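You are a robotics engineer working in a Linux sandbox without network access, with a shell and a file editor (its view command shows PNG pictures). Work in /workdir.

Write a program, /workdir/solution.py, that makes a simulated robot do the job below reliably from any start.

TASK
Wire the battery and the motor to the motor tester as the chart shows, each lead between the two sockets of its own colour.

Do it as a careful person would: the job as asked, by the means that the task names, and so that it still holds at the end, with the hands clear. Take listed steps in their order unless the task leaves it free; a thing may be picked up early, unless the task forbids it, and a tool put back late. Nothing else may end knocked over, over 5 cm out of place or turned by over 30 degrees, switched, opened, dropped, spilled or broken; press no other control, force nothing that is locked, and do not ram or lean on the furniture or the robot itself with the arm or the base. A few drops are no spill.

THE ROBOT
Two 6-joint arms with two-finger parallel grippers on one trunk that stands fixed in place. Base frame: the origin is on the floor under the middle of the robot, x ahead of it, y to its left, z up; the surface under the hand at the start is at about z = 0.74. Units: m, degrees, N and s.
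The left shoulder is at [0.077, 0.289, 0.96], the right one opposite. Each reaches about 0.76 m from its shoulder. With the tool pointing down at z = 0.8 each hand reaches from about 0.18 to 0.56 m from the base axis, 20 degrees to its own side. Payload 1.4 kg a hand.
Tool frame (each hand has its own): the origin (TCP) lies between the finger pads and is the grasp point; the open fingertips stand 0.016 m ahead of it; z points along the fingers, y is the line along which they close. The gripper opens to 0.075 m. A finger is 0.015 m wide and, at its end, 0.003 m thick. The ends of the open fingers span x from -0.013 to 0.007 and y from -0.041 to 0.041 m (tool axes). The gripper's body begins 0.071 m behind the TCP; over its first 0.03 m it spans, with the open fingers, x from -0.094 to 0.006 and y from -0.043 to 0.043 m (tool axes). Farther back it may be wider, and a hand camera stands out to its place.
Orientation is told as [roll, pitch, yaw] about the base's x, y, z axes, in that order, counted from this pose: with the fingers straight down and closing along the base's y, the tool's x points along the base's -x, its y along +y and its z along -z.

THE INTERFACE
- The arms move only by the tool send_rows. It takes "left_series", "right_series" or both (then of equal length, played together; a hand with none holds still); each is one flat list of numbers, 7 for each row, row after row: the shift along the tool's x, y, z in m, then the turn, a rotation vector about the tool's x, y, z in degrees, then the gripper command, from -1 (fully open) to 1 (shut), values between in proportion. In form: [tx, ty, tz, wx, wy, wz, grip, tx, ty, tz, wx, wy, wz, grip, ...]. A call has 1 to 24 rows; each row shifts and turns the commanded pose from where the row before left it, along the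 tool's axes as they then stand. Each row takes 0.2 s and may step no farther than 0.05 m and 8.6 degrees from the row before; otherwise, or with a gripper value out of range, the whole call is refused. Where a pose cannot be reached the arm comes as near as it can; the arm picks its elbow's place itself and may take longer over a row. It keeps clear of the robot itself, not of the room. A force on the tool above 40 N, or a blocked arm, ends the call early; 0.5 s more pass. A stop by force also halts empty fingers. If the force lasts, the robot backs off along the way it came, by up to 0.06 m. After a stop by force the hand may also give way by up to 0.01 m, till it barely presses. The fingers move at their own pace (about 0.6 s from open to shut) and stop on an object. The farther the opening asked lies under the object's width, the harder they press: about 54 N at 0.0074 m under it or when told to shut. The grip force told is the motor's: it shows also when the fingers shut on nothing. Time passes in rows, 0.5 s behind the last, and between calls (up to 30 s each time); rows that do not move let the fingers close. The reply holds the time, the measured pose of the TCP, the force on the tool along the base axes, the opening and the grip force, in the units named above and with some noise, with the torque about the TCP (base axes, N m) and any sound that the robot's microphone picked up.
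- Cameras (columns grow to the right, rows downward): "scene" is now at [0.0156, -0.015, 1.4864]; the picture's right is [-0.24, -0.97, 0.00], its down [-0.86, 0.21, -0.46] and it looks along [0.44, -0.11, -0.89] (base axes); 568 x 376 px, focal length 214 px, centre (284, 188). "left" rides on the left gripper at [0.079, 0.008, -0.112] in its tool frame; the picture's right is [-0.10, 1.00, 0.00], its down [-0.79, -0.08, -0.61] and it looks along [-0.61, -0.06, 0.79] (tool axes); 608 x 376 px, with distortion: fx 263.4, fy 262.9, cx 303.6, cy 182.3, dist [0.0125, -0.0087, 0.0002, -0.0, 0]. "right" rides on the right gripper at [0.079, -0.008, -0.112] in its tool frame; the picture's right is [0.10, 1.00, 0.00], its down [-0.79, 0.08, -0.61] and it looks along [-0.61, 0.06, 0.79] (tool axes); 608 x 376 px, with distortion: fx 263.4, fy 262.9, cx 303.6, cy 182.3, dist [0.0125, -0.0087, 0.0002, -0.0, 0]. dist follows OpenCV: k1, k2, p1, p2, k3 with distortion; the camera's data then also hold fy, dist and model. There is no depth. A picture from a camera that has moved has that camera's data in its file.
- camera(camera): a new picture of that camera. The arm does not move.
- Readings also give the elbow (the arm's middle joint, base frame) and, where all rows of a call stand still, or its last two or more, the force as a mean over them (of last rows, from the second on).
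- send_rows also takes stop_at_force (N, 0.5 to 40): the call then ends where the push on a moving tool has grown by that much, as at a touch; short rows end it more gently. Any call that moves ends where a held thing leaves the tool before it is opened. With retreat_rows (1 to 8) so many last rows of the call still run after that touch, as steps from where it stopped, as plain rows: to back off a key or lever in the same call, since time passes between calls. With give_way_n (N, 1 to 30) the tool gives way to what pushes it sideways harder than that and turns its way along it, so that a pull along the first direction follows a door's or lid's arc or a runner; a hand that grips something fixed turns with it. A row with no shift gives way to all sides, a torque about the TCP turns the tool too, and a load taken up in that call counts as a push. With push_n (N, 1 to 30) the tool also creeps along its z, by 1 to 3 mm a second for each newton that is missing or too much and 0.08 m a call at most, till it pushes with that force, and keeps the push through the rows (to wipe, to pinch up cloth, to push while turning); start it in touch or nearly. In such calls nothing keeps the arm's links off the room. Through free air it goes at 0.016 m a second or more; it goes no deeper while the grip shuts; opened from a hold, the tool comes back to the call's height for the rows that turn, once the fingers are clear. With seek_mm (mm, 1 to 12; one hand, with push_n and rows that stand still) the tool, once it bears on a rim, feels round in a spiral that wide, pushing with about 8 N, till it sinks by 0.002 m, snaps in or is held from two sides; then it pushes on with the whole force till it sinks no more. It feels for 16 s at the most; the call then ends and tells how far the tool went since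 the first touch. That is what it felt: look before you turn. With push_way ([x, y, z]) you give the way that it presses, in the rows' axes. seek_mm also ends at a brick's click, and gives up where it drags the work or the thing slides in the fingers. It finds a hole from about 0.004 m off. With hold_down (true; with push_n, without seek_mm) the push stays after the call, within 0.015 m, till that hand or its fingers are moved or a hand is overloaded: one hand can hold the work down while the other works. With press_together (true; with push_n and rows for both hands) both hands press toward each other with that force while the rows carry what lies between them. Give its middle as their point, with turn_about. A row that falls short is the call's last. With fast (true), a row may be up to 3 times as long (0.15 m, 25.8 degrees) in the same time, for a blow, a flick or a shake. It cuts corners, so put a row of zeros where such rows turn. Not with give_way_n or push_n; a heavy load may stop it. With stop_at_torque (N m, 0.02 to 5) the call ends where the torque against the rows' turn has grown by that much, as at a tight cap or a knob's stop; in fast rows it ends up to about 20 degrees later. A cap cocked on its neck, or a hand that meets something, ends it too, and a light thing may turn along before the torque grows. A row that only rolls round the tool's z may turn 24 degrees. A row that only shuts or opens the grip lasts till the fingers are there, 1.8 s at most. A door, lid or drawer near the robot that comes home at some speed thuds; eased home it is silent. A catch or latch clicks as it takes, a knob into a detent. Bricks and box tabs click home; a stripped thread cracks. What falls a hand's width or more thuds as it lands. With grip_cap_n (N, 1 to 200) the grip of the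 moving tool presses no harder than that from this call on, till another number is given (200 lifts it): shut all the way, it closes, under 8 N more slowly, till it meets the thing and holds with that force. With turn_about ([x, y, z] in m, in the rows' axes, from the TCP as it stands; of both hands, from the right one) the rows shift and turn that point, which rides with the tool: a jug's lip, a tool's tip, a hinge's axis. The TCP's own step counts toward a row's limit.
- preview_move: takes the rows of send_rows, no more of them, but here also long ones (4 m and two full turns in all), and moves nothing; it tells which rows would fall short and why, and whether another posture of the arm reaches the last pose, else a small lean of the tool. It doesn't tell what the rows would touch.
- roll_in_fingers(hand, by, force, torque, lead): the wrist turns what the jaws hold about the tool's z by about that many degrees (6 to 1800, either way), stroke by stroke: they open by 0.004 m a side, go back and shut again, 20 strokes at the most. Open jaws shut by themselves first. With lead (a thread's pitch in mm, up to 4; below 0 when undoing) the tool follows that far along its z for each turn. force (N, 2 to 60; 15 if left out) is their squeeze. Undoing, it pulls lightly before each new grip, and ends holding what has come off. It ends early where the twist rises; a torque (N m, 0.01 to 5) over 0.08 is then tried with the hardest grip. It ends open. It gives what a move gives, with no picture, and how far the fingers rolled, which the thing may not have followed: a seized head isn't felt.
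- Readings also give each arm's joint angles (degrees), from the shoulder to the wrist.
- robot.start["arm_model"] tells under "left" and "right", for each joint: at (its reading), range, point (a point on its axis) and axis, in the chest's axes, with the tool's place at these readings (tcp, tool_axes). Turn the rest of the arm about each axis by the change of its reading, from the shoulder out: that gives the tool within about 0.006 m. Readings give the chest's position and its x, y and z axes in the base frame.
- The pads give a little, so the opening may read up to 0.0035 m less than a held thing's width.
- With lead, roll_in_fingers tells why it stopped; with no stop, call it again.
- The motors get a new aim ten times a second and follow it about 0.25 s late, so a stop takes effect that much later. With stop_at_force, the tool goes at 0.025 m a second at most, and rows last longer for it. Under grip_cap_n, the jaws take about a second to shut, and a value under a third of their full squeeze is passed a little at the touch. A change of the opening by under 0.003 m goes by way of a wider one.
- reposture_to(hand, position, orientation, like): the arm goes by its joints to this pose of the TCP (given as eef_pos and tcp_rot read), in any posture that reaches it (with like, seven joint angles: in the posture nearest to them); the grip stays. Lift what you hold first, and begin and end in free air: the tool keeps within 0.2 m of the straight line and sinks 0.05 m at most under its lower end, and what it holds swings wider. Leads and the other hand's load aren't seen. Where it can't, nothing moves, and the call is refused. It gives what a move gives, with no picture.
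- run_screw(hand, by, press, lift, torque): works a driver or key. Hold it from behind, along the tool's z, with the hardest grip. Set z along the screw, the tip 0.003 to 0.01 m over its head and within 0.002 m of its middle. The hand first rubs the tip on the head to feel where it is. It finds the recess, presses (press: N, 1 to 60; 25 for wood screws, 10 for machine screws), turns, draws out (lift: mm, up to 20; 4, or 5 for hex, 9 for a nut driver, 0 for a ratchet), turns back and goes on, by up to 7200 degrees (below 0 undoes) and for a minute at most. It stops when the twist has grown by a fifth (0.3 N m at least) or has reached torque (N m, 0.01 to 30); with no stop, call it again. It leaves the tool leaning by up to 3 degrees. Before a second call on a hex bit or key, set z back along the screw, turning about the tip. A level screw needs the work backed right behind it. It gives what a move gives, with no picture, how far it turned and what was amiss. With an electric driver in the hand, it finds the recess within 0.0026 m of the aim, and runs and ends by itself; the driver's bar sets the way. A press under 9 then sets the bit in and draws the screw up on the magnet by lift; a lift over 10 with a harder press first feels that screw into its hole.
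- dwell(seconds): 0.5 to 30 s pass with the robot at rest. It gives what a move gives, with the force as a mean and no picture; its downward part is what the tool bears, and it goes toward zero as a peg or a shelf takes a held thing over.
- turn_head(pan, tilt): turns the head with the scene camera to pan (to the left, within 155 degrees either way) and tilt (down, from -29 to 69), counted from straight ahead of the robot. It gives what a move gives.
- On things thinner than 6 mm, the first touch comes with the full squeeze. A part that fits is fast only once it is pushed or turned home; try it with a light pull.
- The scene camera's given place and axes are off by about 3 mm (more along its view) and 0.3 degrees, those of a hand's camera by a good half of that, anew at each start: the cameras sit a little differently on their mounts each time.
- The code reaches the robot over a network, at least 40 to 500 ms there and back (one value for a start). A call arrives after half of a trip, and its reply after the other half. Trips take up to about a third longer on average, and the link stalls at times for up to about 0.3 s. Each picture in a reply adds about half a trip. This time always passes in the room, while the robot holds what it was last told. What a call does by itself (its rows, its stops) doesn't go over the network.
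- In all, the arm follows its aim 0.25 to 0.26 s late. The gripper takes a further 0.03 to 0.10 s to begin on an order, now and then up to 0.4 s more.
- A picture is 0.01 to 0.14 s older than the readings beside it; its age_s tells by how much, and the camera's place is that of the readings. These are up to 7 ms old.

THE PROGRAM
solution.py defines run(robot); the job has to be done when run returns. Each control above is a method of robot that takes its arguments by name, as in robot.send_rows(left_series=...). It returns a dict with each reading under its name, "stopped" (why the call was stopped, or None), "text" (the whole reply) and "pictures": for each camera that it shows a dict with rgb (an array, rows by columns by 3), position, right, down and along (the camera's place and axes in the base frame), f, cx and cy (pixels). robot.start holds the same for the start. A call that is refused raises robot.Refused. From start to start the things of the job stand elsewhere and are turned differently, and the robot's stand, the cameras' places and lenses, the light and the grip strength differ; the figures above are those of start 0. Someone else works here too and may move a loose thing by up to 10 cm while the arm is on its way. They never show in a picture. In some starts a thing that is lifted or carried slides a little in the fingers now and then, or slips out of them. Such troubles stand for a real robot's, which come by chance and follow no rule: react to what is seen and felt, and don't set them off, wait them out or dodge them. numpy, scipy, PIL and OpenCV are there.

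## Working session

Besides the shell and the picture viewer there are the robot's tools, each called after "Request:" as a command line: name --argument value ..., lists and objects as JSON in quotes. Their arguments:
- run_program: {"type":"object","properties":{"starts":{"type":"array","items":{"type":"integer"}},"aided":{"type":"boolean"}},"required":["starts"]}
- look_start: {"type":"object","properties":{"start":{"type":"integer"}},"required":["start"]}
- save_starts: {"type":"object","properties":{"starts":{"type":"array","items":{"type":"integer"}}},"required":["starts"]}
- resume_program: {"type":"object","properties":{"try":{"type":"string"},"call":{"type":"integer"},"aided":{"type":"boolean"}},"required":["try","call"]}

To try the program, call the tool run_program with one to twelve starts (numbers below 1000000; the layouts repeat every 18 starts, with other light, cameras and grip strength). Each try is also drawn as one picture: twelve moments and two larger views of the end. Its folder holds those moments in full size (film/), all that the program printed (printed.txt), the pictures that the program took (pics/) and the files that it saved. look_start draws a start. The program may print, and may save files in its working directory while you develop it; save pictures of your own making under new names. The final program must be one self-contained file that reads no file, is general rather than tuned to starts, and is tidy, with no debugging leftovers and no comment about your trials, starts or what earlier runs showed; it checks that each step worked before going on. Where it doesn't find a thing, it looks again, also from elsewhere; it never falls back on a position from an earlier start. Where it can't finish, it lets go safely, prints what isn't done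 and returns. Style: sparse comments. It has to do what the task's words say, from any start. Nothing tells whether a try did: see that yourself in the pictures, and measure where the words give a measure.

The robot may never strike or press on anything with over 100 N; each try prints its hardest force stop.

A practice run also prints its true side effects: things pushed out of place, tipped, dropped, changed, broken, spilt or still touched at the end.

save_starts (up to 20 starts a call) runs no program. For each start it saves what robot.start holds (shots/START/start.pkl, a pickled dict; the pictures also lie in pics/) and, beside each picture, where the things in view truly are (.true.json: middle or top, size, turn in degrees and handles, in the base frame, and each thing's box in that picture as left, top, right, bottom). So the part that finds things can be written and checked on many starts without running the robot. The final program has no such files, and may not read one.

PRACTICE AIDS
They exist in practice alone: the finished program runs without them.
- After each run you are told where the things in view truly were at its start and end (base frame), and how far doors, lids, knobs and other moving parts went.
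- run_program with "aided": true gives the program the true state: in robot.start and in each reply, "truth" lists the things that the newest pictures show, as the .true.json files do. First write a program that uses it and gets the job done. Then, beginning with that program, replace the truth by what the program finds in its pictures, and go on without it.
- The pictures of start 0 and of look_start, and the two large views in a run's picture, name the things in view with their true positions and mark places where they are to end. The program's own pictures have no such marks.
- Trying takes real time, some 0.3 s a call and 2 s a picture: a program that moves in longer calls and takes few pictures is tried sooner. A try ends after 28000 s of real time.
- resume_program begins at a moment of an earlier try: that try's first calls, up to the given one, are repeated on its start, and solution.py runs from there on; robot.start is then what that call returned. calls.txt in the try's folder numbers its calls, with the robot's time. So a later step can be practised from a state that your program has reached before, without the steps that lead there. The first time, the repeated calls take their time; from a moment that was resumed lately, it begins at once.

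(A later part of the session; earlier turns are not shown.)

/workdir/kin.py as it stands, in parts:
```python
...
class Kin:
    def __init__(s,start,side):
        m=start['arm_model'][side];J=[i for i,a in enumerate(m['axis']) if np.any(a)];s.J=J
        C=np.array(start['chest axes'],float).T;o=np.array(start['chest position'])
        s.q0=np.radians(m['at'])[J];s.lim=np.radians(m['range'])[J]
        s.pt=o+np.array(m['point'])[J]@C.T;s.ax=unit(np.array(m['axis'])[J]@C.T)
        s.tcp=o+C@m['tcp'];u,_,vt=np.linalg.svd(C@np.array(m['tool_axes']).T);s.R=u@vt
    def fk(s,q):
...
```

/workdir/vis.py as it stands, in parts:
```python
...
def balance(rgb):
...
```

Request:
run_program --starts '[0]'

```text
start 0: the program ran to its end; ended at 66 s after 46 calls; force stops 0; side effects: none; picture: runs/005_start0/film.png
truly, at the start (base frame, m): black lead middle [0.349, 0.218, 0.743]; black plug middle [0.438, 0.244, 0.746], turned -89.0 degrees; black plug middle [0.439, 0.196, 0.746], turned -89.0 degrees; orange lead middle [0.321, 0.086, 0.743]; orange plug middle [0.412, 0.064, 0.746], turned -118.0 degrees; orange plug middle [0.389, 0.022, 0.746], turned -118.0 degrees; red lead middle [0.356, -0.057, 0.743]; red plug middle [0.444, -0.027, 0.746], turned -86.0 degrees; red plug middle [0.447, -0.074, 0.746], turned -86.0 degrees; blue lead middle [0.301, -0.125, 0.743]; blue plug middle [0.393, -0.114, 0.746], turned -98.0 degrees; blue plug middle [0.386, -0.162, 0.746], turned -98.0 degrees; yellow lead middle [0.295, -0.308, 0.743]; yellow plug middle [0.36, -0.242, 0.746], turned -59.0 degrees; yellow plug middle [0.385, -0.284, 0.746], turned -59.0 degrees; brown card tray left inner wall middle [0.363, -0.386, 0.741], turned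 to 0.0 degrees (shut 90.0, open 0.0)
truly, at the end (base frame, m): black lead middle [0.349, 0.218, 0.743]; black plug middle [0.438, 0.244, 0.746], turned -89.0 degrees; black plug middle [0.439, 0.196, 0.746], turned -89.0 degrees; orange lead middle [0.321, 0.086, 0.743]; orange plug middle [0.412, 0.064, 0.746], turned -118.0 degrees; orange plug middle [0.389, 0.022, 0.746], turned -118.0 degrees; red lead middle [0.356, -0.057, 0.743]; red plug middle [0.444, -0.027, 0.746], turned -86.0 degrees; red plug middle [0.447, -0.074, 0.746], turned -86.0 degrees; blue lead middle [0.301, -0.125, 0.743]; blue plug middle [0.393, -0.114, 0.746], turned -98.0 degrees; blue plug middle [0.386, -0.162, 0.746], turned -98.0 degrees; yellow lead middle [0.295, -0.308, 0.743]; yellow plug middle [0.36, -0.242, 0.746], turned -59.0 degrees; yellow plug middle [0.385, -0.284, 0.746], turned -59.0 degrees; servo box middle [0.528, -0.385, 0.756], turned -84.0 degrees
truly, parts that move: brown card tray left inner wall turns from 90 (shut) to 0 (open) degrees: 0 at the start, 0 to 0 on the way, 0 at the end
-0.1, -19.6, -0.1] [-4.2, -2.4, 20.7] None 58.6
right cmd [ 0.45 -0.18  0.75] [  0. -20.   0.] got [0.4493, -0.1801, 0.7579] [-0.1, -19.5, -0.1] F [-5.1, -1.5, 26.2] w 0.0259 0.0 None t 59.9 []
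# down cmd [  0.   0. -30.] got [ -0.7  -0.1 -22.1] [-0.1, -19.5, -0.1] [-5.1, -1.5, 26.2] None 59.9
right cmd [ 0.45 -0.18  0.78] [  0. -20.   0.] got [0.4496, -0.1819, 0.7771] [0.0, -19.7, -0.2] F [0.5, 0.8, -1.8] w 0.0263 0.0 None t 61.0 []
# up cmd [0. 0. 0.] got [-0.4 -1.9 -2.9] [0.0, -19.7, -0.2] [0.5, 0.8, -1.8] None 61.0
right cmd [ 0.45  -0.18   0.745] [  0. -20.   0.] got [0.4496, -0.1795, 0.7612] [0.0, -19.8, 0.0] F [1.0, 0.3, 1.3] w 0.0262 0.0 stopped in row 9 (right hand): the force on the tool changed by as much as was asked; the commanded pose now lies on the row's line, as far along as the tool got t 63.8 []
# stop cmd [  0.   0. -35.] got [ -0.4   0.5 -18.8] [0.0, -19.8, 0.0] [1.0, 0.3, 1.3] stopped in row 9 (right hand): the force on the tool changed by as much as was asked; the commanded pose now lies on the row's line, as far along as the tool got 63.8
time_s: 63.8
left_eef_pos: [0.2786, 0.3284, 0.9704]
left_tcp_rot: [0.3, 0.0, 0.1]
left_force: [0.3, 0.6, 0.5]
left_moment: [0.0, -0.01, 0.0]
left_grip_width: 0.0749
left_gripper_force: 0.0
left_joint angles: [-6.1, -1.7, 0.0, 108.4, 73.2, 90.3, -5.9]
left_elbow: [0.0694, 0.3024, 1.2235]
right_eef_pos: [0.4496, -0.1795, 0.7612]
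right_tcp_rot: [0.0, -19.8, 0.0]
right_force: [1.0, 0.3, 1.3]
right_moment: [0.04, 0.03, -0.01]
right_grip_width: 0.0262
right_gripper_force: 0.0
right_joint angles: [17.8, 37.4, 0.0, 107.8, 15.8, 95.9, 16.8]
right_elbow: [0.2321, -0.245, 1.17]
right joints allow a turn about the tool's z of: [100.0, -140.0]
chest position: [-0.0002, -0.0001, 0.96]
chest axes: [[1.0, 0.0, 0.0], [0.0, 1.0, 0.0], [0.0, 0.0, 1.0]]
head pan, tilt: [-13.7, 62.8]
stopped in row 9 (right hand): the force on the tool changed by as much as was asked; the commanded pose now lies on the row's line, as far along as the tool got
right cmd [ 0.45  -0.18   0.745] [  0. -20.   0.] got [0.4496, -0.1795, 0.7612] [0.0, -19.8, 0.0] F [1.6, 0.7, 2.3] w 0.0262 0.0 None t 65.0 []
# still cmd [  0.   0. -35.] got [ -0.4   0.5 -18.8] [0.0, -19.8, 0.0] [1.6, 0.7, 2.3] None 65.0
right cmd [ 0.45  -0.18   0.755] [  0. -20.   0.] got [0.4501, -0.1796, 0.769] [0.0, -19.8, 0.0] F [0.7, -0.5, -0.4] w 0.0263 0.2 None t 66.2 []
# up 10 cmd [  0.   0. -25.] got [  0.1   0.4 -11. ] [0.0, -19.8, 0.0] [0.7, -0.5, -0.4] None 66.2
```

```bash
cd /workdir; f=$(ls -d runs/* | tail -1); echo $f; grep -v "^right cmd\|^left\|^chest\|^head" $f/printed.txt
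```

```text
runs/005_start0
# arrive cmd [0. 0. 0.] got [-2.   0.2  4.7] [0.4, -19.8, -0.2] [1.8, -0.5, -0.3] None 4.4
# dwell cmd [0. 0. 0.] got [-2.4  0.1  4.2] [0.3, -19.8, -0.2] [0.8, 0.4, 0.1] None 5.9
# dwell cmd [0. 0. 0.] got [-2.4  0.1  4.2] [0.3, -19.8, -0.2] [-0.5, 0.2, 1.2] None 7.4
# dwell cmd [0. 0. 0.] got [-2.5  0.1  4.1] [0.3, -19.8, -0.2] [0.4, -1.6, 0.0] None 8.9
# dwell cmd [0. 0. 0.] got [-2.6  0.1  4. ] [0.3, -19.8, -0.2] [0.8, -0.5, 1.3] None 10.5
# dwell cmd [0. 0. 0.] got [-2.5  0.3  4.1] [0.3, -19.8, -0.2] [-0.8, -0.1, 0.6] None 12.0
# dwell cmd [0. 0. 0.] got [-2.5  0.3  4.1] [0.3, -19.8, -0.2] [-0.5, -0.5, -0.8] None 13.5
# still cmd [0. 0. 0.] got [-2.5  0.3  4.1] [0.3, -19.8, -0.2] [0.2, 0.5, 0.6] None 14.7
# still cmd [0. 0. 0.] got [-2.5  0.3  4.1] [0.3, -19.8, -0.2] [-0.2, 0.0, 0.3] None 15.9
# still cmd [0. 0. 0.] got [-2.5  0.4  4.1] [0.3, -19.8, -0.2] [-0.1, 0.0, 1.3] None 17.1
# step cmd [0. 1. 0.] got [-2.6  1.2  3.2] [0.2, -19.8, 0.0] [-1.7, 0.4, 0.3] None 18.3
# step cmd [0. 2. 0.] got [-1.7  1.9  2.7] [0.2, -19.8, 0.0] [-1.9, -1.0, -0.1] None 19.6
# step cmd [0. 3. 0.] got [-2.2  3.5  1.6] [0.2, -19.7, 0.2] [-1.5, -1.1, 0.7] None 20.8
# step cmd [0. 2. 0.] got [-1.5  3.   1.8] [0.2, -19.8, 0.1] [0.9, 0.2, -0.1] None 22.0
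# step cmd [0. 1. 0.] got [-1.5  1.5  1.1] [0.2, -19.8, -0.1] [-1.2, -0.2, 0.2] None 23.2
# step cmd [0. 0. 0.] got [-1.7  0.1  0.6] [0.2, -19.8, -0.2] [0.4, 0.4, 0.1] None 24.4
# step cmd [0. 0. 1.] got [-1.8  0.5  0.8] [0.2, -19.8, -0.2] [0.5, -1.0, -0.5] None 25.6
# step cmd [0. 0. 2.] got [-1.5  0.6  0.6] [0.2, -19.8, -0.2] [0.4, 0.0, -0.7] None 26.8
# step cmd [0. 0. 3.] got [0.1 0.7 2. ] [0.3, -20.0, -0.2] [-0.3, -0.3, 0.2] None 28.0
# step cmd [0. 0. 2.] got [0.  0.7 1.9] [0.3, -20.0, -0.2] [-0.4, 0.2, -0.4] None 29.2
# step cmd [0. 0. 1.] got [-0.7  0.5  1.6] [0.2, -19.9, -0.2] [0.6, 0.2, 0.1] None 30.4
# step cmd [0. 0. 0.] got [-1.5  0.5  0.3] [0.2, -19.8, -0.2] [-2.4, 0.3, 0.1] None 31.7
# step cmd [1. 0. 0.] got [0.4 0.6 1. ] [0.3, -20.0, -0.2] [-2.7, -0.2, 1.3] None 32.9
# step cmd [2. 0. 0.] got [0.5 0.6 1.1] [0.3, -20.1, -0.2] [-1.5, -0.4, 0.2] None 34.2
# step cmd [3. 0. 0.] got [2.7 1.3 1.3] [0.3, -20.2, -0.3] [-1.7, -0.1, 0.8] None 35.5
# step cmd [2. 0. 0.] got [2.6 1.7 1.3] [0.3, -20.2, -0.2] [0.3, -0.2, 0.6] None 36.6
# step cmd [1. 0. 0.] got [1.8 1.1 0.6] [0.3, -20.1, -0.2] [0.1, -0.4, 0.2] None 38.0
# step cmd [0. 0. 0.] got [ 0.4  1.  -0.2] [0.2, -19.9, -0.2] [1.4, -0.5, 0.0] None 39.2
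# off cmd [-20.   0.  10.] got [-21.4  -0.6   8.4] [0.1, -19.6, 0.2] [2.9, 0.4, -0.5] None 40.5
# slow cmd [0. 0. 0.] got [ 0.  -0.2 -0.2] [0.2, -20.2, -0.3] [-2.9, -0.7, 0.2] None 44.0
# dwell cmd [0. 0. 0.] got [ 0.4 -0.3 -0.1] [0.2, -20.2, -0.4] [-1.3, 0.0, 1.0] None 47.1
# down cmd [  0.   0. -12.] got [  0.1   0.3 -12.9] [0.0, -19.8, -0.1] [-0.4, -0.6, 1.3] None 48.8
# down cmd [  0.   0. -14.] got [ -0.2   0.  -15.2] [0.0, -19.7, -0.1] [-1.5, -0.1, 0.6] None 50.0
# down cmd [  0.   0. -16.] got [  0.4   0.2 -17.3] [0.0, -19.8, -0.1] [0.0, -0.4, 0.6] None 51.3
# down cmd [  0.   0. -18.] got [  0.1   0.4 -19.1] [0.0, -19.8, -0.1] [-0.6, -0.1, 5.1] None 52.5
# down cmd [  0.   0. -20.] got [ -0.2   0.6 -19.5] [0.0, -19.8, -0.1] [-1.1, -1.3, 8.8] None 53.7
# down cmd [  0.   0. -22.] got [ -0.2   0.3 -19.9] [0.0, -19.7, -0.1] [-2.4, -1.0, 9.9] None 54.9
# down cmd [  0.   0. -24.] got [ -0.3   0.1 -20.4] [-0.1, -19.7, -0.1] [-3.6, -1.8, 14.5] None 56.2
# down cmd [  0.   0. -26.] got [ -0.6  -0.3 -21. ] [-0.1, -19.6, -0.1] [-3.7, -1.8, 18.1] None 57.3
# down cmd [  0.   0. -28.] got [ -0.7  -0.3 -21.3] [-0.1, -19.6, -0.1] [-4.2, -2.4, 20.7] None 58.6
# down cmd [  0.   0. -30.] got [ -0.7  -0.1 -22.1] [-0.1, -19.5, -0.1] [-5.1, -1.5, 26.2] None 59.9
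# up cmd [0. 0. 0.] got [-0.4 -1.9 -2.9] [0.0, -19.7, -0.2] [0.5, 0.8, -1.8] None 61.0
# stop cmd [  0.   0. -35.] got [ -0.4   0.5 -18.8] [0.0, -19.8, 0.0] [1.0, 0.3, 1.3] stopped in row 9 (right hand): the force on the tool changed by as much as was asked; the commanded pose now lies on the row's line, as far along as the tool got 63.8
time_s: 63.8
right_eef_pos: [0.4496, -0.1795, 0.7612]
right_tcp_rot: [0.0, -19.8, 0.0]
right_force: [1.0, 0.3, 1.3]
right_moment: [0.04, 0.03, -0.01]
right_grip_width: 0.0262
right_gripper_force: 0.0
right_joint angles: [17.8, 37.4, 0.0, 107.8, 15.8, 95.9, 16.8]
right_elbow: [0.2321, -0.245, 1.17]
right joints allow a turn about the tool's z of: [100.0, -140.0]
stopped in row 9 (right hand): the force on the tool changed by as much as was asked; the commanded pose now lies on the row's line, as far along as the tool got
# still cmd [  0.   0. -35.] got [ -0.4   0.5 -18.8] [0.0, -19.8, 0.0] [1.6, 0.7, 2.3] None 65.0
# up 10 cmd [  0.   0. -25.] got [  0.1   0.4 -11. ] [0.0, -19.8, 0.0] [0.7, -0.5, -0.4] None 66.2
```

```bash
cd /workdir; mkdir -p src; cat > src/a_geom.py <<'E'
"""Wires the battery and the motor to the motor tester with the five banana leads."""
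import cv2
import numpy as np
from scipy.optimize import least_squares
from scipy.spatial.transform import Rotation

TABLE = 0.74
SOCKET_Z = TABLE + 0.030
PLUG_Z = TABLE + 0.006
RING = 0.0095

# Sockets on each front panel, in m to the left of its middle.
PANELS = {
    'battery': {'red': 0.014, 'black': -0.014},
    'tester': {'red': 0.062, 'black': 0.034, 'blue': -0.006, 'yellow': -0.034, 'orange': -0.062},
    'motor': {'blue': 0.028, 'yellow': 0.0, 'orange': -0.028},
}
COLOURS = tuple(PANELS['tester'])

# A plug along its own x axis, and its radii.
BOOT, REAR, FRONT, TIP = -0.031, -0.021, 0.007, 0.0215
BODY_R, PIN_R, BOOT_R = 0.006, 0.002, (0.0041, 0.0025)

# Convex pieces of a finger in tool axes, y counted from its pad.
FINGER = (
    1e-3 * np.array([[4, 0, 16], [-5.5, 0, 16], [4, 3, 16], [-5.5, 3, 16],
                     [5, 0, -4], [-27, 0, -4], [5, 7, -4], [-27, 7, -4]]),
    1e-3 * np.array([[5, 0, -4], [-27, 0, -4], [5, 7, -4], [-27, 7, -4],
                     [6, 0, -52], [-75, 1, -52], [6, 25, -52], [-75, 25, -52]]),
)
GRIPPER_BODY = 1e-3 * np.array([[x, y, z] for x in (-90, 6) for y in (-62, 62) for z in (-54, -110)])
FINGERTIP = np.array([0.004, 0.0, 0.016])
FULL_OPEN = 0.075
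DOWN = np.diag([-1.0, 1.0, -1.0])
UP = np.array([0.0, 0.0, 1.0])
rad = np.radians


def unit(v):
    return v / np.linalg.norm(v, axis=-1, keepdims=True)


def ramp(x, zero, one):
    return np.clip((x - zero) / (one - zero), 0, 1)


def wrap(angle):
    return (angle + np.pi) % (2 * np.pi) - np.pi


def turn(vector):
    return cv2.Rodrigues(np.asarray(vector, float))[0]


def turn_of(R):
    return Rotation.from_matrix(R).as_rotvec()


def axes(yaw, pitch=0.0):
    cy, sy, cp, sp = np.cos(yaw), np.sin(yaw), np.cos(pitch), np.sin(pitch)
    return np.array([[cy * cp, -sy, cy * sp], [sy * cp, cy, sy * sp], [-sp, 0, cp]])


def nearest_rotation(M):
    u, _, vt = np.linalg.svd(np.asarray(M, float))
    return u @ vt


class Pose:
    def __init__(self, p, R):
        self.p, self.R = np.asarray(p, float), R

    def __matmul__(self, other):
        return Pose(self.p + self.R @ other.p, self.R @ other.R)

    def __call__(self, points):
        return self.p + np.asarray(points) @ self.R.T

    def inv(self):
        return Pose(-self.R.T @ self.p, self.R.T)

    def shifted(self, d):
        return Pose(self.p + d, self.R)

    def along(self, distance):
        return self.shifted(self.R[:, 0] * distance)


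def hand_pose(p, yaw, lean):
    """The hand points down, its fingers leaning forward along yaw."""
    return Pose(p, axes(yaw, -lean) @ DOWN)


def plug_pose(v):
    return Pose(v[:3], axes(v[3], v[4]))


def plug_values(pose):
    a = pose.R[:, 0]
    return np.r_[pose.p, np.arctan2(a[1], a[0]), -np.arcsin(a[2])]


def socket_pose(panel, offset):
    """At the mouth of the hole, x pointing into it."""
    R = axes(panel[2])
    return Pose(np.array([panel[0], panel[1], SOCKET_Z]) + offset * R[:, 1], R)


class Camera:
    def __init__(self, picture, pose=None):
        self.picture = picture
        self.pose = pose or Pose(picture['position'], nearest_rotation(
            np.array([picture['right'], picture['down'], picture['along']]).T))
        self.f = np.array([picture['f'], picture.get('fy', picture['f'])])
        self.c = np.array([picture['cx'], picture['cy']])
        self.k = picture.get('dist', (0.0, 0.0))

    def bulge(self, n):
        r = np.minimum((n * n).sum(-1, keepdims=True), 2.5)
        return 1 + self.k[0] * r + self.k[1] * r * r

    def pixels(self, points):
        q = (points - self.pose.p) @ self.pose.R
        n = q[..., :2] / np.maximum(q[..., 2:], 1e-3)
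        return n * self.bulge(n) * self.f + self.c

    def on_level(self, uv, z):
        n = (np.asarray(uv, float) - self.c) / self.f
        d = np.append(n / self.bulge(n), 1) @ self.pose.R.T
        return self.pose.p + d * (z - self.pose.p[2]) / min(d[2], -1e-3)


class Chain:
    """Kinematics of one arm."""

    def __init__(self, start, side):
        model = start['arm_model'][side]
        chest = Pose(start['chest position'], np.array(start['chest axes'], float).T)
        self.used = [i for i, a in enumerate(model['axis']) if np.any(a)]
        self.home = rad(model['at'])[self.used]
        self.limits = rad(model['range'])[self.used]
        self.points = chest(np.array(model['point'])[self.used])
        self.axes = unit(np.array(model['axis'])[self.used] @ chest.R.T)
        self.tool = Pose(chest(model['tcp']), nearest_rotation(chest.R @ np.array(model['tool_axes']).T))

    def forward(self, q):
        R, t, points, ways = np.eye(3), np.zeros(3), [], []
        for p, a, d in zip(self.points, self.axes, q - self.home):
            points.append(R @ p + t)
            ways.append(R @ a)
            Q = turn(ways[-1] * d)
            R, t = Q @ R, Q @ (t - points[-1]) + points[-1]
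        return Pose(t, R) @ self.tool, np.array(points), np.array(ways)

    def jacobian(self, q):
        pose, points, ways = self.forward(q)
        return pose, np.c_[np.cross(ways, pose.p - points), ways].T

    def inverse(self, goal):
        q, scale = self.home, np.array([1, 1, 1, 0.2, 0.2, 0.2])
        for _ in range(30):
            pose, J = self.jacobian(q)
            J = J * scale[:, None]
            miss = np.r_[goal.p - pose.p, turn_of(goal.R @ pose.R.T)] * scale
            if np.linalg.norm(miss) < 2e-5:
                break
            step = J.T @ np.linalg.solve(J @ J.T + 1e-5 * np.eye(6), miss)
            q = np.clip(q + step * min(1, 0.4 / abs(step).max()), *self.limits.T)
        return q, np.linalg.norm(miss)

    def margin(self, goal):
        """Degrees left to the nearest joint limit; below zero out of reach."""
        q, miss = self.inverse(goal)
        if miss > 1e-3:
            return -1000 * miss
        return np.degrees(np.minimum(q - self.limits[:, 0], self.limits[:, 1] - q).min())


class Belief:
    """One Gaussian over named groups of unknowns."""

    def __init__(self):
        self.mean, self.cov, self.index = np.zeros(0), np.zeros((0, 0)), {}

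    def __contains__(self, name):
        return name in self.index

    def __getitem__(self, name):
        return self.mean[self.index[name]]

    def put(self, name, mean, spread):
        if name not in self.index:
            self.index[name] = len(self.mean) + np.arange(len(mean))
            self.mean, self.cov = np.pad(self.mean, (0, len(mean))), np.pad(self.cov, (0, len(mean)))
        i = self.index[name]
        self.mean[i] = mean
        self.cov[i, :] = self.cov[:, i] = 0
        self.loosen(name, spread)

    def loosen(self, name, spread):
        i = self.index[name]
        self.cov[i, i] += np.square(spread)

    def solve(self, names, residuals, guess=None):
        """Best values of these groups given residuals(values), which are in standard deviations."""
        i = np.concatenate([self.index[n] for n in names])
        cuts = np.cumsum([len(self.index[n]) for n in names])[:-1]
        root = np.linalg.cholesky(self.cov[np.ix_(i, i)] + 1e-14 * np.eye(len(i)))

        def values(z):
            return dict(zip(names, np.split(self.mean[i] + root @ z, cuts)))

        z = np.zeros(len(i)) if guess is None else guess.z
        for _ in range(3):
            r = residuals(values(z))
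            J = np.array([residuals(values(z + 1e-4 * e)) - r for e in np.eye(len(i))]).T / 1e-4
            step = np.zeros(len(i))
            for width in (8, 4, 2, 1, 1):
                weighted = J.T / (1 + ((r + J @ step) / width) ** 2)
                H = weighted @ J + np.eye(len(i))
                step = -np.linalg.solve(H, weighted @ r + z)
            z = z + step
            if step @ H @ step < 0.3:
                break
        return Fit(values(z), z, H, i, root)

    def accept(self, fit):
        gain = np.linalg.solve(fit.root, self.cov[fit.rows]).T
        self.mean = self.mean + gain @ fit.z
        self.cov = self.cov - gain @ (np.eye(len(fit.z)) - np.linalg.inv(fit.H)) @ gain.T


class Fit:
    def __init__(self, values, z, H, rows, root):
        self.values, self.z, self.H, self.rows, self.root = values, z, H, rows, root
E
cat > src/b_vision.py <<'E'


def sample(image, uv):
    uv = np.asarray(uv, np.float32)
    out = cv2.remap(image, uv.reshape(-1, uv.shape[-2], 2), None, cv2.INTER_LINEAR,
                    borderMode=cv2.BORDER_CONSTANT)
    return out.reshape(uv.shape[:-1] + image.shape[2:])


def white_balance(rgb, before):
    """Gains that give the green mat its own colour, and the mat's brightness."""
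    px = cv2.blur(rgb, (5, 5))[::3, ::3].reshape(-1, 3) + 1.0
    tint = np.log(px[:, [0, 2]] / px[:, 1:2])
    mat = (px[:, 1] > 45) & (tint.sum(1) < -0.14) & (tint[:, 0] < 0.02) & (tint.min(1) > -0.45)
    if mat.sum() < 1000:
        return before
    red, blue = np.median(tint[mat], 0)
    return np.exp([-0.15 - red, 0, -0.135 - blue]), np.median(px[mat, 1])


def colour_maps(image, level):
    """How much each pixel looks like each material, from 0 to 1."""
    smooth = cv2.GaussianBlur(image, (0, 0), 0.6)
    r, g, b = cv2.split(smooth)
    top = smooth.max(2)
    sat = (top - smooth.min(2)) / (top + 8)
    hue = np.degrees(np.arctan2(1.732 * (g - b), 2 * r - g - b))
    green = (g - (r + b) / 2) / (g + 8)
    mat = ramp(green, 0.06, 0.1) * ramp(sat, 0.3, 0.22)
    light = g * (cv2.GaussianBlur(mat, (0, 0), 12) + 0.01) / (cv2.GaussianBlur(g * mat, (0, 0), 12) + 0.01 * level)
    strong = ramp(sat, 0.3, 0.55)
    maps = {
        'red': strong * ramp(hue, -30, -15) * ramp(hue, 15, 10),
        'orange': strong * ramp(hue, 10, 15) * ramp(hue, 36, 30),
        'yellow': strong * ramp(hue, 36, 44) * ramp(hue, 75, 62),
        'gold': ramp(sat, 0.25, 0.5) * ramp(hue, 28, 36) * ramp(hue, 80, 62),
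        'blue': ramp(sat, 0.25, 0.48) * ramp(hue, -175, -160) * ramp(hue, -105, -120),
        'black': ramp(light, 0.85, 0.6) * ramp(green, 0.13, 0.06) * ramp(sat, 0.35, 0.22),
        'dark': ramp(light, 0.85, 0.6) * ramp(sat, 0.4, 0.3),
        'panel': ramp(light, 0.7, 0.9) * ramp(sat, 0.3, 0.18),
    }
    return {name: m.astype(np.float32) for name, m in maps.items()}


def plug_corners():
    t = (np.arange(8) + 0.5) * np.pi / 4
    r = BODY_R / np.cos(np.pi / 8)
    return np.array([[x, r * np.cos(a), r * np.sin(a)] for x in (REAR, FRONT) for a in t])


def plug_outline(camera, pose):
    """Points of a plug's outline in its own axes, their outward normals in the picture, and their parts."""
    corners, x = plug_corners(), np.array([1.0, 0, 0])
    eye = pose.inv()(camera.pose.p)
    side = unit(np.array([0, -eye[2], eye[1]]))
    height = np.hypot(eye[1], eye[2])
    found = []

    def line(a, b, inner, part):
        u, v, w = camera.pixels(pose([a, b, inner]))
        length = np.linalg.norm(v - u)
        if length > 1.5:
            n = np.array([v[1] - u[1], u[0] - v[0]]) / length
            count = int(np.clip(length / 3, 1, 8))
            found.extend((a + (b - a) * (k + 0.5) / count, n * np.sign(n @ (u - w)), part) for k in range(count))

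    hull = cv2.convexHull(camera.pixels(pose(corners)).astype(np.float32), returnPoints=False)[:, 0]
    for a, b in zip(corners[hull], corners[np.roll(hull, 1)]):
        if a[0] != b[0]:
            line(a, b, corners.mean(0), 'side')
        elif a[0] == FRONT:
            line(a, b, corners.mean(0), 'front')
        elif abs((a + b) @ side / 2) > BOOT_R[0] + 0.0005:
            line(a, b, corners.mean(0), 'rear')
    boot = REAR - 0.002 - 0.0045 * abs(eye[0] - REAR) / height
    pin = FRONT + 0.001 + BODY_R * max(0, FRONT - eye[0]) / height
    for s in (side, -side):
        if boot > BOOT + 0.002:
            line(x * boot + s * np.interp(boot, (BOOT, REAR), BOOT_R[::-1]), x * BOOT + s * BOOT_R[1], x * BOOT, 'boot')
        if pin < TIP - 0.005:
            line(x * pin + s * PIN_R, x * (TIP - 0.004) + s * PIN_R, x * pin, 'pin')
    ball = x * (TIP - 0.0015)
    sight = unit(ball - eye)
    ahead = unit(x - sight * sight[0])
    for t in (-0.6, -0.2, 0.2, 0.6):
        point = ball + 0.0015 * (ahead * np.cos(t) + side * np.sin(t))
        u, w = camera.pixels(pose([point, ball]))
        found.append((point, unit(u - w), 'tip'))
    return [np.array(column) for column in zip(*found)]


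def circle(radius, count):
    t = (np.arange(count) + 0.5) * 2 * np.pi / count
    return np.c_[np.zeros(count), radius * np.cos(t), radius * np.sin(t)]


def plug_templates(yaw, cell):
    """Seen from above: where a plug has its colour, where its pin, and where neither."""
    n = int(0.04 / cell)
    y, x = np.mgrid[-n:n + 1, -n:n + 1] * cell * 1e3
    s, t = x * np.cos(yaw) + y * np.sin(yaw), abs(y * np.cos(yaw) - x * np.sin(yaw))

    def patch(*boxes):
        area = np.any([(s > a) & (s < b) & (t >= c) & (t < d) for a, b, c, d in boxes], 0)
        return (area / area.sum()).astype(np.float32)

    return (0.6 * patch((-21, 7, 0, 5)) + 0.1 * patch((-34, -21, 0, 2)), 0.3 * patch((14, 21, 0, 1.7)),
            0.7 * patch((-22, 8, 8.5, 11.5), (17, 23, 3.5, 7), (-39, -31, 5, 8), (25, 29, 0, 4)))


class Outline:
    """Edge points found in a picture for model points that move with place(values)."""

    def __init__(self, place, points, normals, seen, weights, parts=None):
        self.place, self.points, self.normals = place, points, normals
        self.seen, self.weights, self.parts = seen, weights, parts

    def misses(self, camera, values):
        return ((camera.pixels(self.place(values)(self.points)) - self.seen) * self.normals).sum(1)

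    def residuals(self, camera, values):
        miss = self.misses(camera, values)
        return self.weights * (miss - 0.5 * (miss @ self.weights) / (self.weights.sum() + 1e-9)) / 0.8

    def hits(self, camera, values):
        return self.weights * (abs(self.misses(camera, values)) < 1.3)


class View:
    """One picture of a hand's camera with the readings that belong to it."""

    def __init__(self, arm, picture):
        self.arm, self.picture, self.q = arm, picture, arm.q
        self.read = Camera(picture).pose @ arm.mount.inv()
        arm.balance = white_balance(picture['rgb'], arm.balance)
        self.image = (picture['rgb'] * arm.balance[0]).astype(np.float32)
        self.maps = colour_maps(self.image, arm.balance[1])
        self.free = np.ones(self.image.shape[:2], np.float32)
        self.width = arm.width
        own = Camera(picture, arm.mount.shifted(arm.belief[arm.side][12:]))
        for sign in (1, -1):
            for piece in FINGER:
                self.hide(own.pixels((piece + [0, arm.width / 2, 0]) * [1, sign, 1]))
        self.hide(own.pixels(GRIPPER_BODY))
        self.cached = None, None

    def hide(self, uv):
        hull = cv2.convexHull(np.round(np.clip(uv, -2000, 2000) * 16).astype(np.int32))
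        cv2.fillConvexPoly(self.free, hull, 0.0, shift=4)

    def hand(self, values):
        error = values[self.arm.side]
        if self.cached[0] != error.tobytes():
            self.cached = error.tobytes(), self.arm.corrected(self.read, self.q, error)
        return self.cached[1]

    def camera(self, values):
        return Camera(self.picture, self.hand(values) @ self.arm.mount.shifted(values[self.arm.side][12:]))

    def edges(self, uv, normals, reach, inner, outer=None):
        """Along each normal, the place where inner material gives way to outer, and how clear that is."""
        t = np.arange(-reach - 3, reach + 3.01, 0.5)
        line = uv[:, None] + t[:, None] * normals[:, None]
        colour, inside = sample(self.image, line), inner(line)
        step = np.clip(np.roll(inside, 4, 1) - np.roll(inside, -4, 1), 0, 1)
        if outer is not None:
            step = step * np.roll(outer(line), -4, 1)
        slope = np.roll(colour, 1, 1) - np.roll(colour, -1, 1)
        score = step ** 2 * np.sqrt(np.linalg.norm(slope, axis=2)) * np.exp(-0.5 * (t / (reach + 1)) ** 2)
        row, best = np.arange(len(uv)), (score * (abs(t) <= reach)).argmax(1)
        near = np.clip(best[:, None] + np.arange(-3, 4), 0, len(t) - 1)
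        change = colour[row, near[:, 0]] - colour[row, near[:, -1]]
        mass = np.clip((slope[row[:, None], near] * change[:, None]).sum(2), 0, None) ** 2 + 1e-9
        seen = uv + normals * ((mass * t[near]).sum(1) / mass.sum(1))[:, None]
        return seen, ramp(step[row, best], 0.2, 0.55)

    def clear(self, uv, normals):
        return sample(self.free, uv[:, None] + np.array([-2, 0, 2.5])[:, None] * normals[:, None]).min(1) > 0.9

    def material(self, name):
        return lambda uv: sample(self.maps[name], uv)

    def plug_edges(self, values, place, colour, reach):
        camera, pose = self.camera(values), place(values)
        points, normals, parts = plug_outline(camera, pose)
        uv = camera.pixels(pose(points))
        metal = np.isin(parts, ('pin', 'tip'))[:, None]
        seen, weights = self.edges(uv, normals, reach, lambda line: np.where(
            metal, sample(self.maps['gold'], line), sample(self.maps[colour], line)))
        clear = self.clear(uv, normals) | (metal[:, 0] & (sample(self.free, uv) > 0.5))
        return Outline(place, points[clear], normals[clear], seen[clear], weights[clear], parts[clear])

    def ring_edges(self, values, device, colour, reach):
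        def place(v):
            return socket_pose(v[device], PANELS[device][colour])

        camera, pose, points = self.camera(values), place(values), circle(RING, 24)
        uv = camera.pixels(pose(points))
        tangent = unit(np.roll(uv, 1, 0) - np.roll(uv, -1, 0) + 1e-9)
        normals = tangent[:, ::-1] * [1, -1]
        normals *= np.sign(((uv - uv.mean(0)) * normals).sum(1))[:, None]
        seen, weights = self.edges(uv, normals, reach, self.material(ring_material(colour)), self.material('panel'))
        clear = self.clear(uv, normals)
        return Outline(place, points[clear], normals[clear], seen[clear], weights[clear])

    def rings_in_sight(self, values, devices):
        camera, found = self.camera(values), []
        for device in devices:
            for colour, offset in PANELS[device].items():
                pose = socket_pose(values[device], offset)
                way = pose.p - camera.pose.p
                uv = camera.pixels(pose.p)
                if (unit(way) @ pose.R[:, 0] > 0.4 and np.linalg.norm(way) < 0.48
                        and np.all(uv > 0) and np.all(uv < self.free.shape[::-1])):
                    found.append((device, colour))
        return found

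    def ring_shift(self, values, rings, radius):
        """The shift in pixels that lays the expected rings onto those in the picture."""
        camera = self.camera(values)
        steps = np.arange(-radius, radius + 0.1, 1.5)
        shifts = np.stack(np.meshgrid(steps, steps), -1).reshape(-1, 1, 2)
        score = -0.25 * (shifts[:, 0] ** 2).sum(1) / radius ** 2
        for device, colour in rings:
            pose = socket_pose(values[device], PANELS[device][colour])
            inside = sample(self.maps[ring_material(colour)] * self.free, camera.pixels(pose(circle(0.007, 12))) + shifts)
            around = sample(self.maps['panel'] * self.free, camera.pixels(pose(circle(0.0122, 12))) + shifts)
            score = score + (0.5 if colour == 'black' else 1) * (inside * around).mean(1) ** 2
        return shifts[score.argmax(), 0], score.max()

    def ring_blobs(self, values, colour):
        """Middles of the round patches of a colour, as if they were at the sockets' height."""
        camera, found = self.camera(values), []
        count, _, stats, middles = cv2.connectedComponentsWithStats(((self.maps[colour] * self.free) > 0.5).astype(np.uint8))
        for k in range(1, count):
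            pose = Pose(camera.on_level(middles[k], SOCKET_Z), np.eye(3))
            area = cv2.contourArea(camera.pixels(pose(circle(RING, 16))).astype(np.float32))
            around = sample(self.maps['panel'], camera.pixels(pose(circle(0.0135, 16)))).mean()
            if np.linalg.norm(pose.p - camera.pose.p) < 0.55 and 0.45 * area < stats[k, 4] < 1.8 * area and around > 0.75:
                found.append(pose.p)
        return found

    def plug_guesses(self, values, colour, middle, half, count=4, yaws=None, z=PLUG_Z):
        """Likely places of lying plugs within a box, best first, as (score, plug values)."""
        cell = 0.001
        xs, ys = (np.arange(m - h - 0.04, m + h + 0.04, cell) for m, h in zip(middle, half))
        grid = np.stack(np.broadcast_arrays(xs[None], ys[:, None], z), -1)
        uv = self.camera(values).pixels(grid)
        body, gold = (sample(self.maps[name] * self.free, uv) for name in (colour, 'gold'))
        either = np.maximum(body, gold)
        best, way = np.full(body.shape, -1.0), np.zeros(body.shape)
        for yaw in rad(np.arange(0, 360, 10)) if yaws is None else yaws:
            on_body, on_pin, beside = plug_templates(yaw, cell)
            score = cv2.filter2D(body, -1, on_body) + cv2.filter2D(gold, -1, on_pin) - cv2.filter2D(either, -1, beside)
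            way[score > best] = yaw
            best = np.maximum(best, score)
        best[np.any(abs(grid[..., :2] - middle[:2]) > half[:2], -1)] = -1
        found = []
        while len(found) < count and best.max() > 0.4:
            i = np.unravel_index(best.argmax(), best.shape)
            found.append((best[i], np.r_[grid[i], wrap(way[i]), 0]))
            local = plug_pose(found[-1][1]).inv()(grid)
            best[(abs(local[..., 0] + 0.01) < 0.03) & (abs(local[..., 1]) < 0.007)] = -1
        return found


def ring_material(colour):
    return 'dark' if colour == 'black' else colour
E
cat > src/c_arm.py <<'E'


class Arm:
    """Moves one hand to true poses. Its part of the belief: joint offsets, their slopes, the camera's shift."""

    def __init__(self, robot, side, belief):
        self.robot, self.side, self.belief = robot, side, belief
        self.sign = 1 if side == 'left' else -1
        self.chain = Chain(robot.start, side)
        self.mount = self.chain.tool.inv() @ Camera(robot.start['pictures'][side]).pose
        self.balance = np.ones(3), 100.0
        self.grip = -1.0
        self.note(robot.start)
        self.aim, self.last_q = self.read, self.q
        self.middle_q = self.chain.inverse(hand_pose([0.42, 0.12 * self.sign, 0.8], 0, rad(15)))[0]
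        belief.put(side, np.zeros(15), np.r_[rad([1.5, 3, 3, 3, 2, 4]), [0.025] * 6, [0.001] * 3])
        lever = self.chain.jacobian(self.middle_q)[1][:3]
        belief.accept(belief.solve([side], lambda v: lever @ v[side][:6] / 0.007))

    def note(self, reply):
        self.read = Pose(reply[self.side + '_eef_pos'],
                         Rotation.from_euler('xyz', reply[self.side + '_tcp_rot'], degrees=True).as_matrix() @ DOWN)
        self.q = rad(reply[self.side + '_joint angles'])[self.chain.used]
        self.width = reply[self.side + '_grip_width']
        self.force = np.array(reply[self.side + '_force'])

    def corrected(self, pose, q, error, way=1):
        slip = error[:6] + error[6:12] * (q - self.middle_q)
        return self.chain.forward(q + way * slip)[0] @ self.chain.forward(q)[0].inv() @ pose

    def pose(self):
        return self.corrected(self.read, self.q, self.belief[self.side])

    def as_read(self, pose):
        error, guess = self.belief[self.side], pose
        for _ in range(2):
            guess = guess @ self.corrected(guess, self.chain.inverse(guess)[0], error).inv() @ pose
        return guess

    def margin(self, pose):
        return self.chain.margin(self.as_read(pose))

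    def rows_to(self, goal, step, hold=0):
        shift, spin = goal.p - self.aim.p, turn_of(self.aim.R.T @ goal.R)
        count = int(max(1, np.ceil(np.linalg.norm(shift) / step), np.ceil(np.linalg.norm(spin) / min(rad(7), 6 * step))))
        rows = [np.r_[(self.aim.R @ turn(spin * k / count)).T @ shift / count, np.degrees(spin) / count, self.grip]
                for k in range(count)]
        self.aim = goal
        return rows + [np.r_[np.zeros(6), self.grip]] * hold

    def send(self, rows, **options):
        for k in range(0, len(rows), 24):
            reply = self.robot.send_rows(**{self.side + '_series': np.ravel(rows[k:k + 24]).tolist()}, **options)
            self.note(reply)
            if reply['stopped'] or 'out of reach' in reply['text']:
                self.aim = self.read
                break
        off = self.aim.inv() @ self.read
        if 'push_n' in options or np.linalg.norm(off.p) > 0.012 or np.linalg.norm(turn_of(off.R)) > rad(2.5):
            self.aim = self.read
        return reply

    def go(self, *legs, **options):
        """Each leg is a true pose and the length of a row on the way to it."""
        rows = []
        for pose, step in legs:
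            rows += self.rows_to(self.as_read(pose), step)
        return self.send(rows, **options)

    def nudge(self, pose, step=0.002, **options):
        """Moves the command by what the reading lacks, which takes up the joints' sticking."""
        goal = self.as_read(pose)
        return self.send(self.rows_to(Pose(self.aim.p + goal.p - self.read.p, goal.R @ self.read.R.T @ self.aim.R), step),
                         **options)

    def open_to(self, width):
        self.grip = float(np.clip(1 - 2 * width / FULL_OPEN, -1, 1))

    def wait(self, rows=1, **options):
        return self.send(self.rows_to(self.aim, 1, rows - 1), **options)

    def look(self):
        picture = self.robot.camera(camera=self.side)['pictures'][self.side]
        moved = abs(self.q - self.last_q)
        self.belief.loosen(self.side, np.r_[np.hypot(rad(0.08), 0.012 * moved + 0.004 * moved.max()), np.zeros(9)])
        self.last_q = self.q
        view = View(self, picture)
        self.read = view.read
        return view
E
cat > src/d_job.py <<'E'


def lying(values):
    return plug_pose(values['plug'])


def in_hand(values):
    """The held plug in tool axes."""
    return Pose(np.zeros(3), DOWN) @ plug_pose(values['held'])


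class Job:
    def __init__(self, robot):
        self.robot, self.belief = robot, Belief()
        self.arms = [Arm(robot, side, self.belief) for side in ('left', 'right')]

    def socket(self, device, colour):
        return socket_pose(self.belief[device], PANELS[device][colour])

    def track(self, view, plug=None, radius=20):
        """Updates the belief from a picture. plug is (group, place, colour, first guess or None)."""
        belief = self.belief
        rings = view.rings_in_sight(belief, [d for d in PANELS if d in belief])
        marks = []
        if rings:
            shift, score = view.ring_shift(belief, rings, radius)
            rings = rings if score > 0.3 else []
            for device, colour in rings:
                marks.append((lambda v, d=device, c=colour: socket_pose(v[d], PANELS[d][c]).p,
                              view.camera(belief).pixels(self.socket(device, colour).p) + shift))
        names = [view.arm.side] + sorted({device for device, _ in rings})
        if plug:
            group, place, plug_colour, guess = plug
            names.append(group)
            for s in (REAR, TIP):
                marks.append((lambda v, s=s: place(v).along(s).p,
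                              view.camera(belief).pixels((guess or place(belief)).along(s).p)))
        if not marks:
            return 0, None
        fit = belief.solve(names, lambda v: np.concatenate([view.camera(v).pixels(at(v)) - uv for at, uv in marks]) / 1.5)
        for reach in (5, 3, 2):
            outlines = [view.ring_edges(fit.values, device, colour, reach) for device, colour in rings]
            outlines = [o for o in outlines if o.weights.sum() > 5]
            if plug:
                outlines.append(view.plug_edges(fit.values, place, plug_colour, reach))
            if not outlines:
                return 0, None

            def residuals(v):
                camera = view.camera(v)
                return np.concatenate([o.residuals(camera, v) for o in outlines])

            fit = belief.solve(names, residuals, fit)
        belief.accept(fit)
        hits = [o.hits(view.camera(belief), belief) for o in outlines]
        view.outlines = outlines
        return sum(h.sum() for h in (hits[:-1] if plug else hits)), hits[-1].mean() if plug else None

    def spot_devices(self, view):
        belief = self.belief
        for _ in range(2):
            blobs = {c: view.ring_blobs(belief, c) for c in ('red', 'blue', 'yellow', 'orange')}
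            triples = [(y, b - o) for y in blobs['yellow'] for b in blobs['blue'] for o in blobs['orange']
                       if np.linalg.norm((b + o) / 2 - y) < 0.005 and 0.044 < np.linalg.norm(b - o) < 0.07 and b[1] > o[1]]
            if 'tester' in belief:
                break
            for middle, span in triples:
                if any(np.linalg.norm(middle + span * 96 / 56 - red) < 0.016 for red in blobs['red']):
                    belief.put('tester', np.r_[(middle + span * 34 / 56)[:2], np.arctan2(-span[0], span[1])], [0.03, 0.03, 0.2])
                    self.track(view)
                    break
            else:
                return
        tester = socket_pose(belief['tester'], 0)
        for device, places, offset, sign in (('motor', [t[0] for t in triples], 0, -1), ('battery', blobs['red'], 0.014, 1)):
            for place in places:
                ahead, left, _ = tester.inv()(place)
                if device not in belief and abs(ahead) < 0.04 and 0.11 < sign * left < 0.3:
                    belief.put(device, np.r_[(place - offset * tester.R[:, 1])[:2], belief['tester'][2]], [0.02, 0.02, 0.04])
                    self.track(view)

    def park(self, arm):
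        arm.open_to(0.0)
        here = arm.pose()
        arm.go((here.shifted(UP * max(0, 0.86 - here.p[2])), 0.04), (hand_pose([0.3, 0.38 * arm.sign, 0.93], 0, rad(10)), 0.045))

    def survey(self):
        for arm, other in (self.arms, self.arms[::-1]):
            self.park(other)
            arm.open_to(0.002)
            for x, y, z, lean in ((0.34, 0.06, 0.91, 28), (0.40, 0.16, 0.86, 32)):
                arm.go((hand_pose([x, y * arm.sign, z], 0, rad(lean)), 0.045))
                view = arm.look()
                self.track(view, radius=45)
                self.spot_devices(view)
E
cat > dev_exp1.py <<'E'

import pickle
np.set_printoptions(precision=4, suppress=True, linewidth=200)
LOG=[]
_look=Arm.look
def look(self):
    v=_look(self); LOG.append(dict(side=self.side,pic=v.picture,q=v.q,width=v.width)); return v
Arm.look=look
def truth(job,colour):
    rep=job.robot.camera(camera='scene') if 0 else job.last
    return [(t['centre'],t['yaw'],t['tilt']) for t in rep['truth'] if t['name']==colour+' plug']
_send=Arm.send
def send(self,rows,**o):
    r=_send(self,rows,**o); JOB.last=r
    extra=[l for l in r['text'].split('\n') if not any(l.startswith(k) for k in('time_s','left_','right_','chest','head',"left joints","right joints"))]
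    print('   send',self.side,len(rows),o,'->',self.pose().p,'F',self.force,'w',self.width,r[self.side+'_gripper_force'],extra)
    return r
Arm.send=send
def put_in(job,arm,colour,device,which,lean=rad(20)):
    b=job.belief
    T=[t for t in job.robot.start['truth'] if t['name']==colour+' plug'] if which==0 else [t for t in job.last['truth'] if t['name']==colour+' plug' and t['centre'][2]<0.76]
    t=max(T,key=lambda t:t['centre'][1]);print('plug',t)
    b.put('plug',np.r_[t['centre'][:2],PLUG_Z,rad(t['yaw']+90),0],[0.02,0.02,0.001,0.2,0.03])
    def grasp(h,back=0):
        P=lying(b);pose=hand_pose(np.zeros(3),b['plug'][3],lean)
        tip=P.along(-0.016-back).p*[1,1,0]+UP*(TABLE+h)
        return pose.shifted(tip-pose(FINGERTIP))
    arm.open_to(0.03)
    arm.go((arm.pose().shifted(UP*max(0,0.83-arm.pose().p[2])),0.04),(grasp(0.07),0.04),(grasp(0.045),0.015))
    for h in(0.016,None):
        v=arm.look();g=v.plug_guesses(b,colour,b['plug'][:2],np.array([0.025,0.025]),1)
        print('track',g,job.track(v,('plug',lying,colour,plug_pose(g[0][1]))),b['plug'])
        if h:arm.go((grasp(h),0.005))
    arm.go((grasp(0.008),0.003));arm.go((grasp(-0.006),0.002),stop_at_force=4)
    print('tip height',arm.pose()(FINGERTIP)[2]-TABLE)
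    v=arm.look();print('track',job.track(v,('plug',lying,colour,None)),b['plug'],'tip height',arm.pose()(FINGERTIP)[2]-TABLE)
    arm.open_to(0);arm.wait(1)
    rel=plug_values(Pose(np.zeros(3),DOWN)@arm.pose().inv()@lying(b));print('rel',rel);rel[1]=rel[3]=0
    b.put('held',rel,[0.001,0.001,0.001,0.02,0.03])
    v=arm.look();held=('held',lambda x:v.hand(x)@in_hand(x),colour,None)
    print('track',job.track(v,held),b['held'],truth(job,colour))
    def at(gap,up=0): return job.socket(device,colour).along(-TIP-gap).shifted(UP*up)@in_hand(b).inv()
    arm.go((arm.pose().shifted(UP*0.04),0.015),(at(0.035,0.015),0.025),(at(0.025),0.005))
    for gap in(0.01,0.004,None):
        v=arm.look();print('track',job.track(v,held),b['held'],'tip',(job.socket(device,colour).inv()@arm.pose()@in_hand(b)).along(TIP).p,(arm.pose()@in_hand(b)).p,truth(job,colour))
        if gap==0.01:arm.go((at(gap),0.002))
        elif gap:arm.nudge(at(gap),0.0015)
    way=arm.read.R.T@arm.as_read(at(0)).R@in_hand(b).R[:,0]
    r=arm.wait(2,push_n=15,seek_mm=3,push_way=way.tolist());print(r.keys())
    v=arm.look();print('track',job.track(v,held),b['held'],'tip',(job.socket(device,colour).inv()@arm.pose()@in_hand(b)).along(TIP).p,truth(job,colour))
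    arm.open_to(0.02);arm.wait(2);v=arm.look();print(truth(job,colour))
    arm.go((arm.pose().shifted(np.array([-0.008,0,0.025])),0.006),(arm.pose().shifted(np.array([-0.06,0,0.08])),0.03));v=arm.look();arm.wait(1);print(truth(job,colour))
def run(robot):
    global JOB
    JOB=job=Job(robot)
    try:
        job.survey()
        for d in PANELS:print(d,job.belief[d])
        for a in job.arms:print(np.degrees(job.belief[a.side][:6]))
        put_in(job,job.arms[1],'blue','tester',0)
        put_in(job,job.arms[1],'blue','motor',1)
    finally:
        pickle.dump(LOG,open('log.pkl','wb'))
E
cat src/*.py dev_exp1.py > solution.py; python3 - <<'E'
import pickle,time
exec(open('/workdir/solution.py').read())
class R: pass
r=R();r.start=pickle.load(open('shots/0/start.pkl','rb'))
job=Job(r);L=pickle.load(open('runs/004_start0/log.pkl','rb'))
for k in(0,14,19,25,31,38,49,51):
    h,p=list(L[k]['pictures'].items())[0];arm=job.arms[h=='right'];arm.note(L[k]['move']);r.camera=lambda camera:L[k]
    t=time.time();v=arm.look();a=job.track(v,radius=45);job.spot_devices(v)
    print(k,a,[job.belief[d] for d in PANELS if d in job.belief],np.degrees(turn_of(arm.pose().R@arm.read.R.T)).round(1),((arm.pose().p-arm.read.p)*1e3).round(1),round(time.time()-t,2))
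E
```

```text
0 (0, None) [array([0.4855, 0.1379, 0.0051]), array([ 0.482 , -0.0367, -0.0205]), array([ 0.4785, -0.2118, -0.0198])] [-1.8  3.3 -0. ] [-7.8 -5.  -3.9] 0.22
14 (np.float32(207.0), None) [array([0.4832, 0.1366, 0.0091]), array([ 0.4809, -0.0377, -0.0141]), array([ 0.4785, -0.213 , -0.0139])] [-1.5  3.1  0.1] [-7.1 -5.5 -1.4] 0.12
19 (np.float32(145.0), None) [array([0.4827, 0.1365, 0.0105]), array([ 0.4806, -0.0379, -0.0131]), array([ 0.4784, -0.2131, -0.0126])] [-1.9  3.5  0.2] [-8.4 -6.3 -2.3] 0.1
25 (np.float32(160.0), None) [array([0.4804, 0.1358, 0.0186]), array([ 0.4796, -0.0387, -0.005 ]), array([ 0.4788, -0.2139, -0.0046])] [-1.7  3.4  0.5] [-7.9 -9.6 -2.2] 0.1
31 (np.float32(206.0), None) [array([0.4796, 0.1355, 0.0231]), array([ 0.4793, -0.039 , -0.0024]), array([ 0.479 , -0.2141, -0.0022])] [-2.7  3.4  1. ] [ -7.3 -11.   -6.3] 0.11
38 (np.float32(236.40997), None) [array([0.4793, 0.1352, 0.0224]), array([ 0.4791, -0.0391, -0.0016]), array([ 0.4789, -0.2143, -0.0022])] [ 2.5  1.4 -0.9] [-5.8  6.9 -1.3] 0.13
49 (np.float32(150.0), None) [array([0.4764, 0.1353, 0.0274]), array([ 0.4774, -0.0387,  0.0049]), array([ 0.4783, -0.214 ,  0.0033])] [ 2.5  1.3 -0.3] [-6.2  9.3 -3.4] 0.11
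51 (np.float32(167.0), None) [array([0.476 , 0.1355, 0.0284]), array([ 0.4771, -0.0384,  0.0055]), array([ 0.4781, -0.2138,  0.0039])] [ 2.6  1.6 -0.6] [-6.3  9.5 -1.1] 0.09
```

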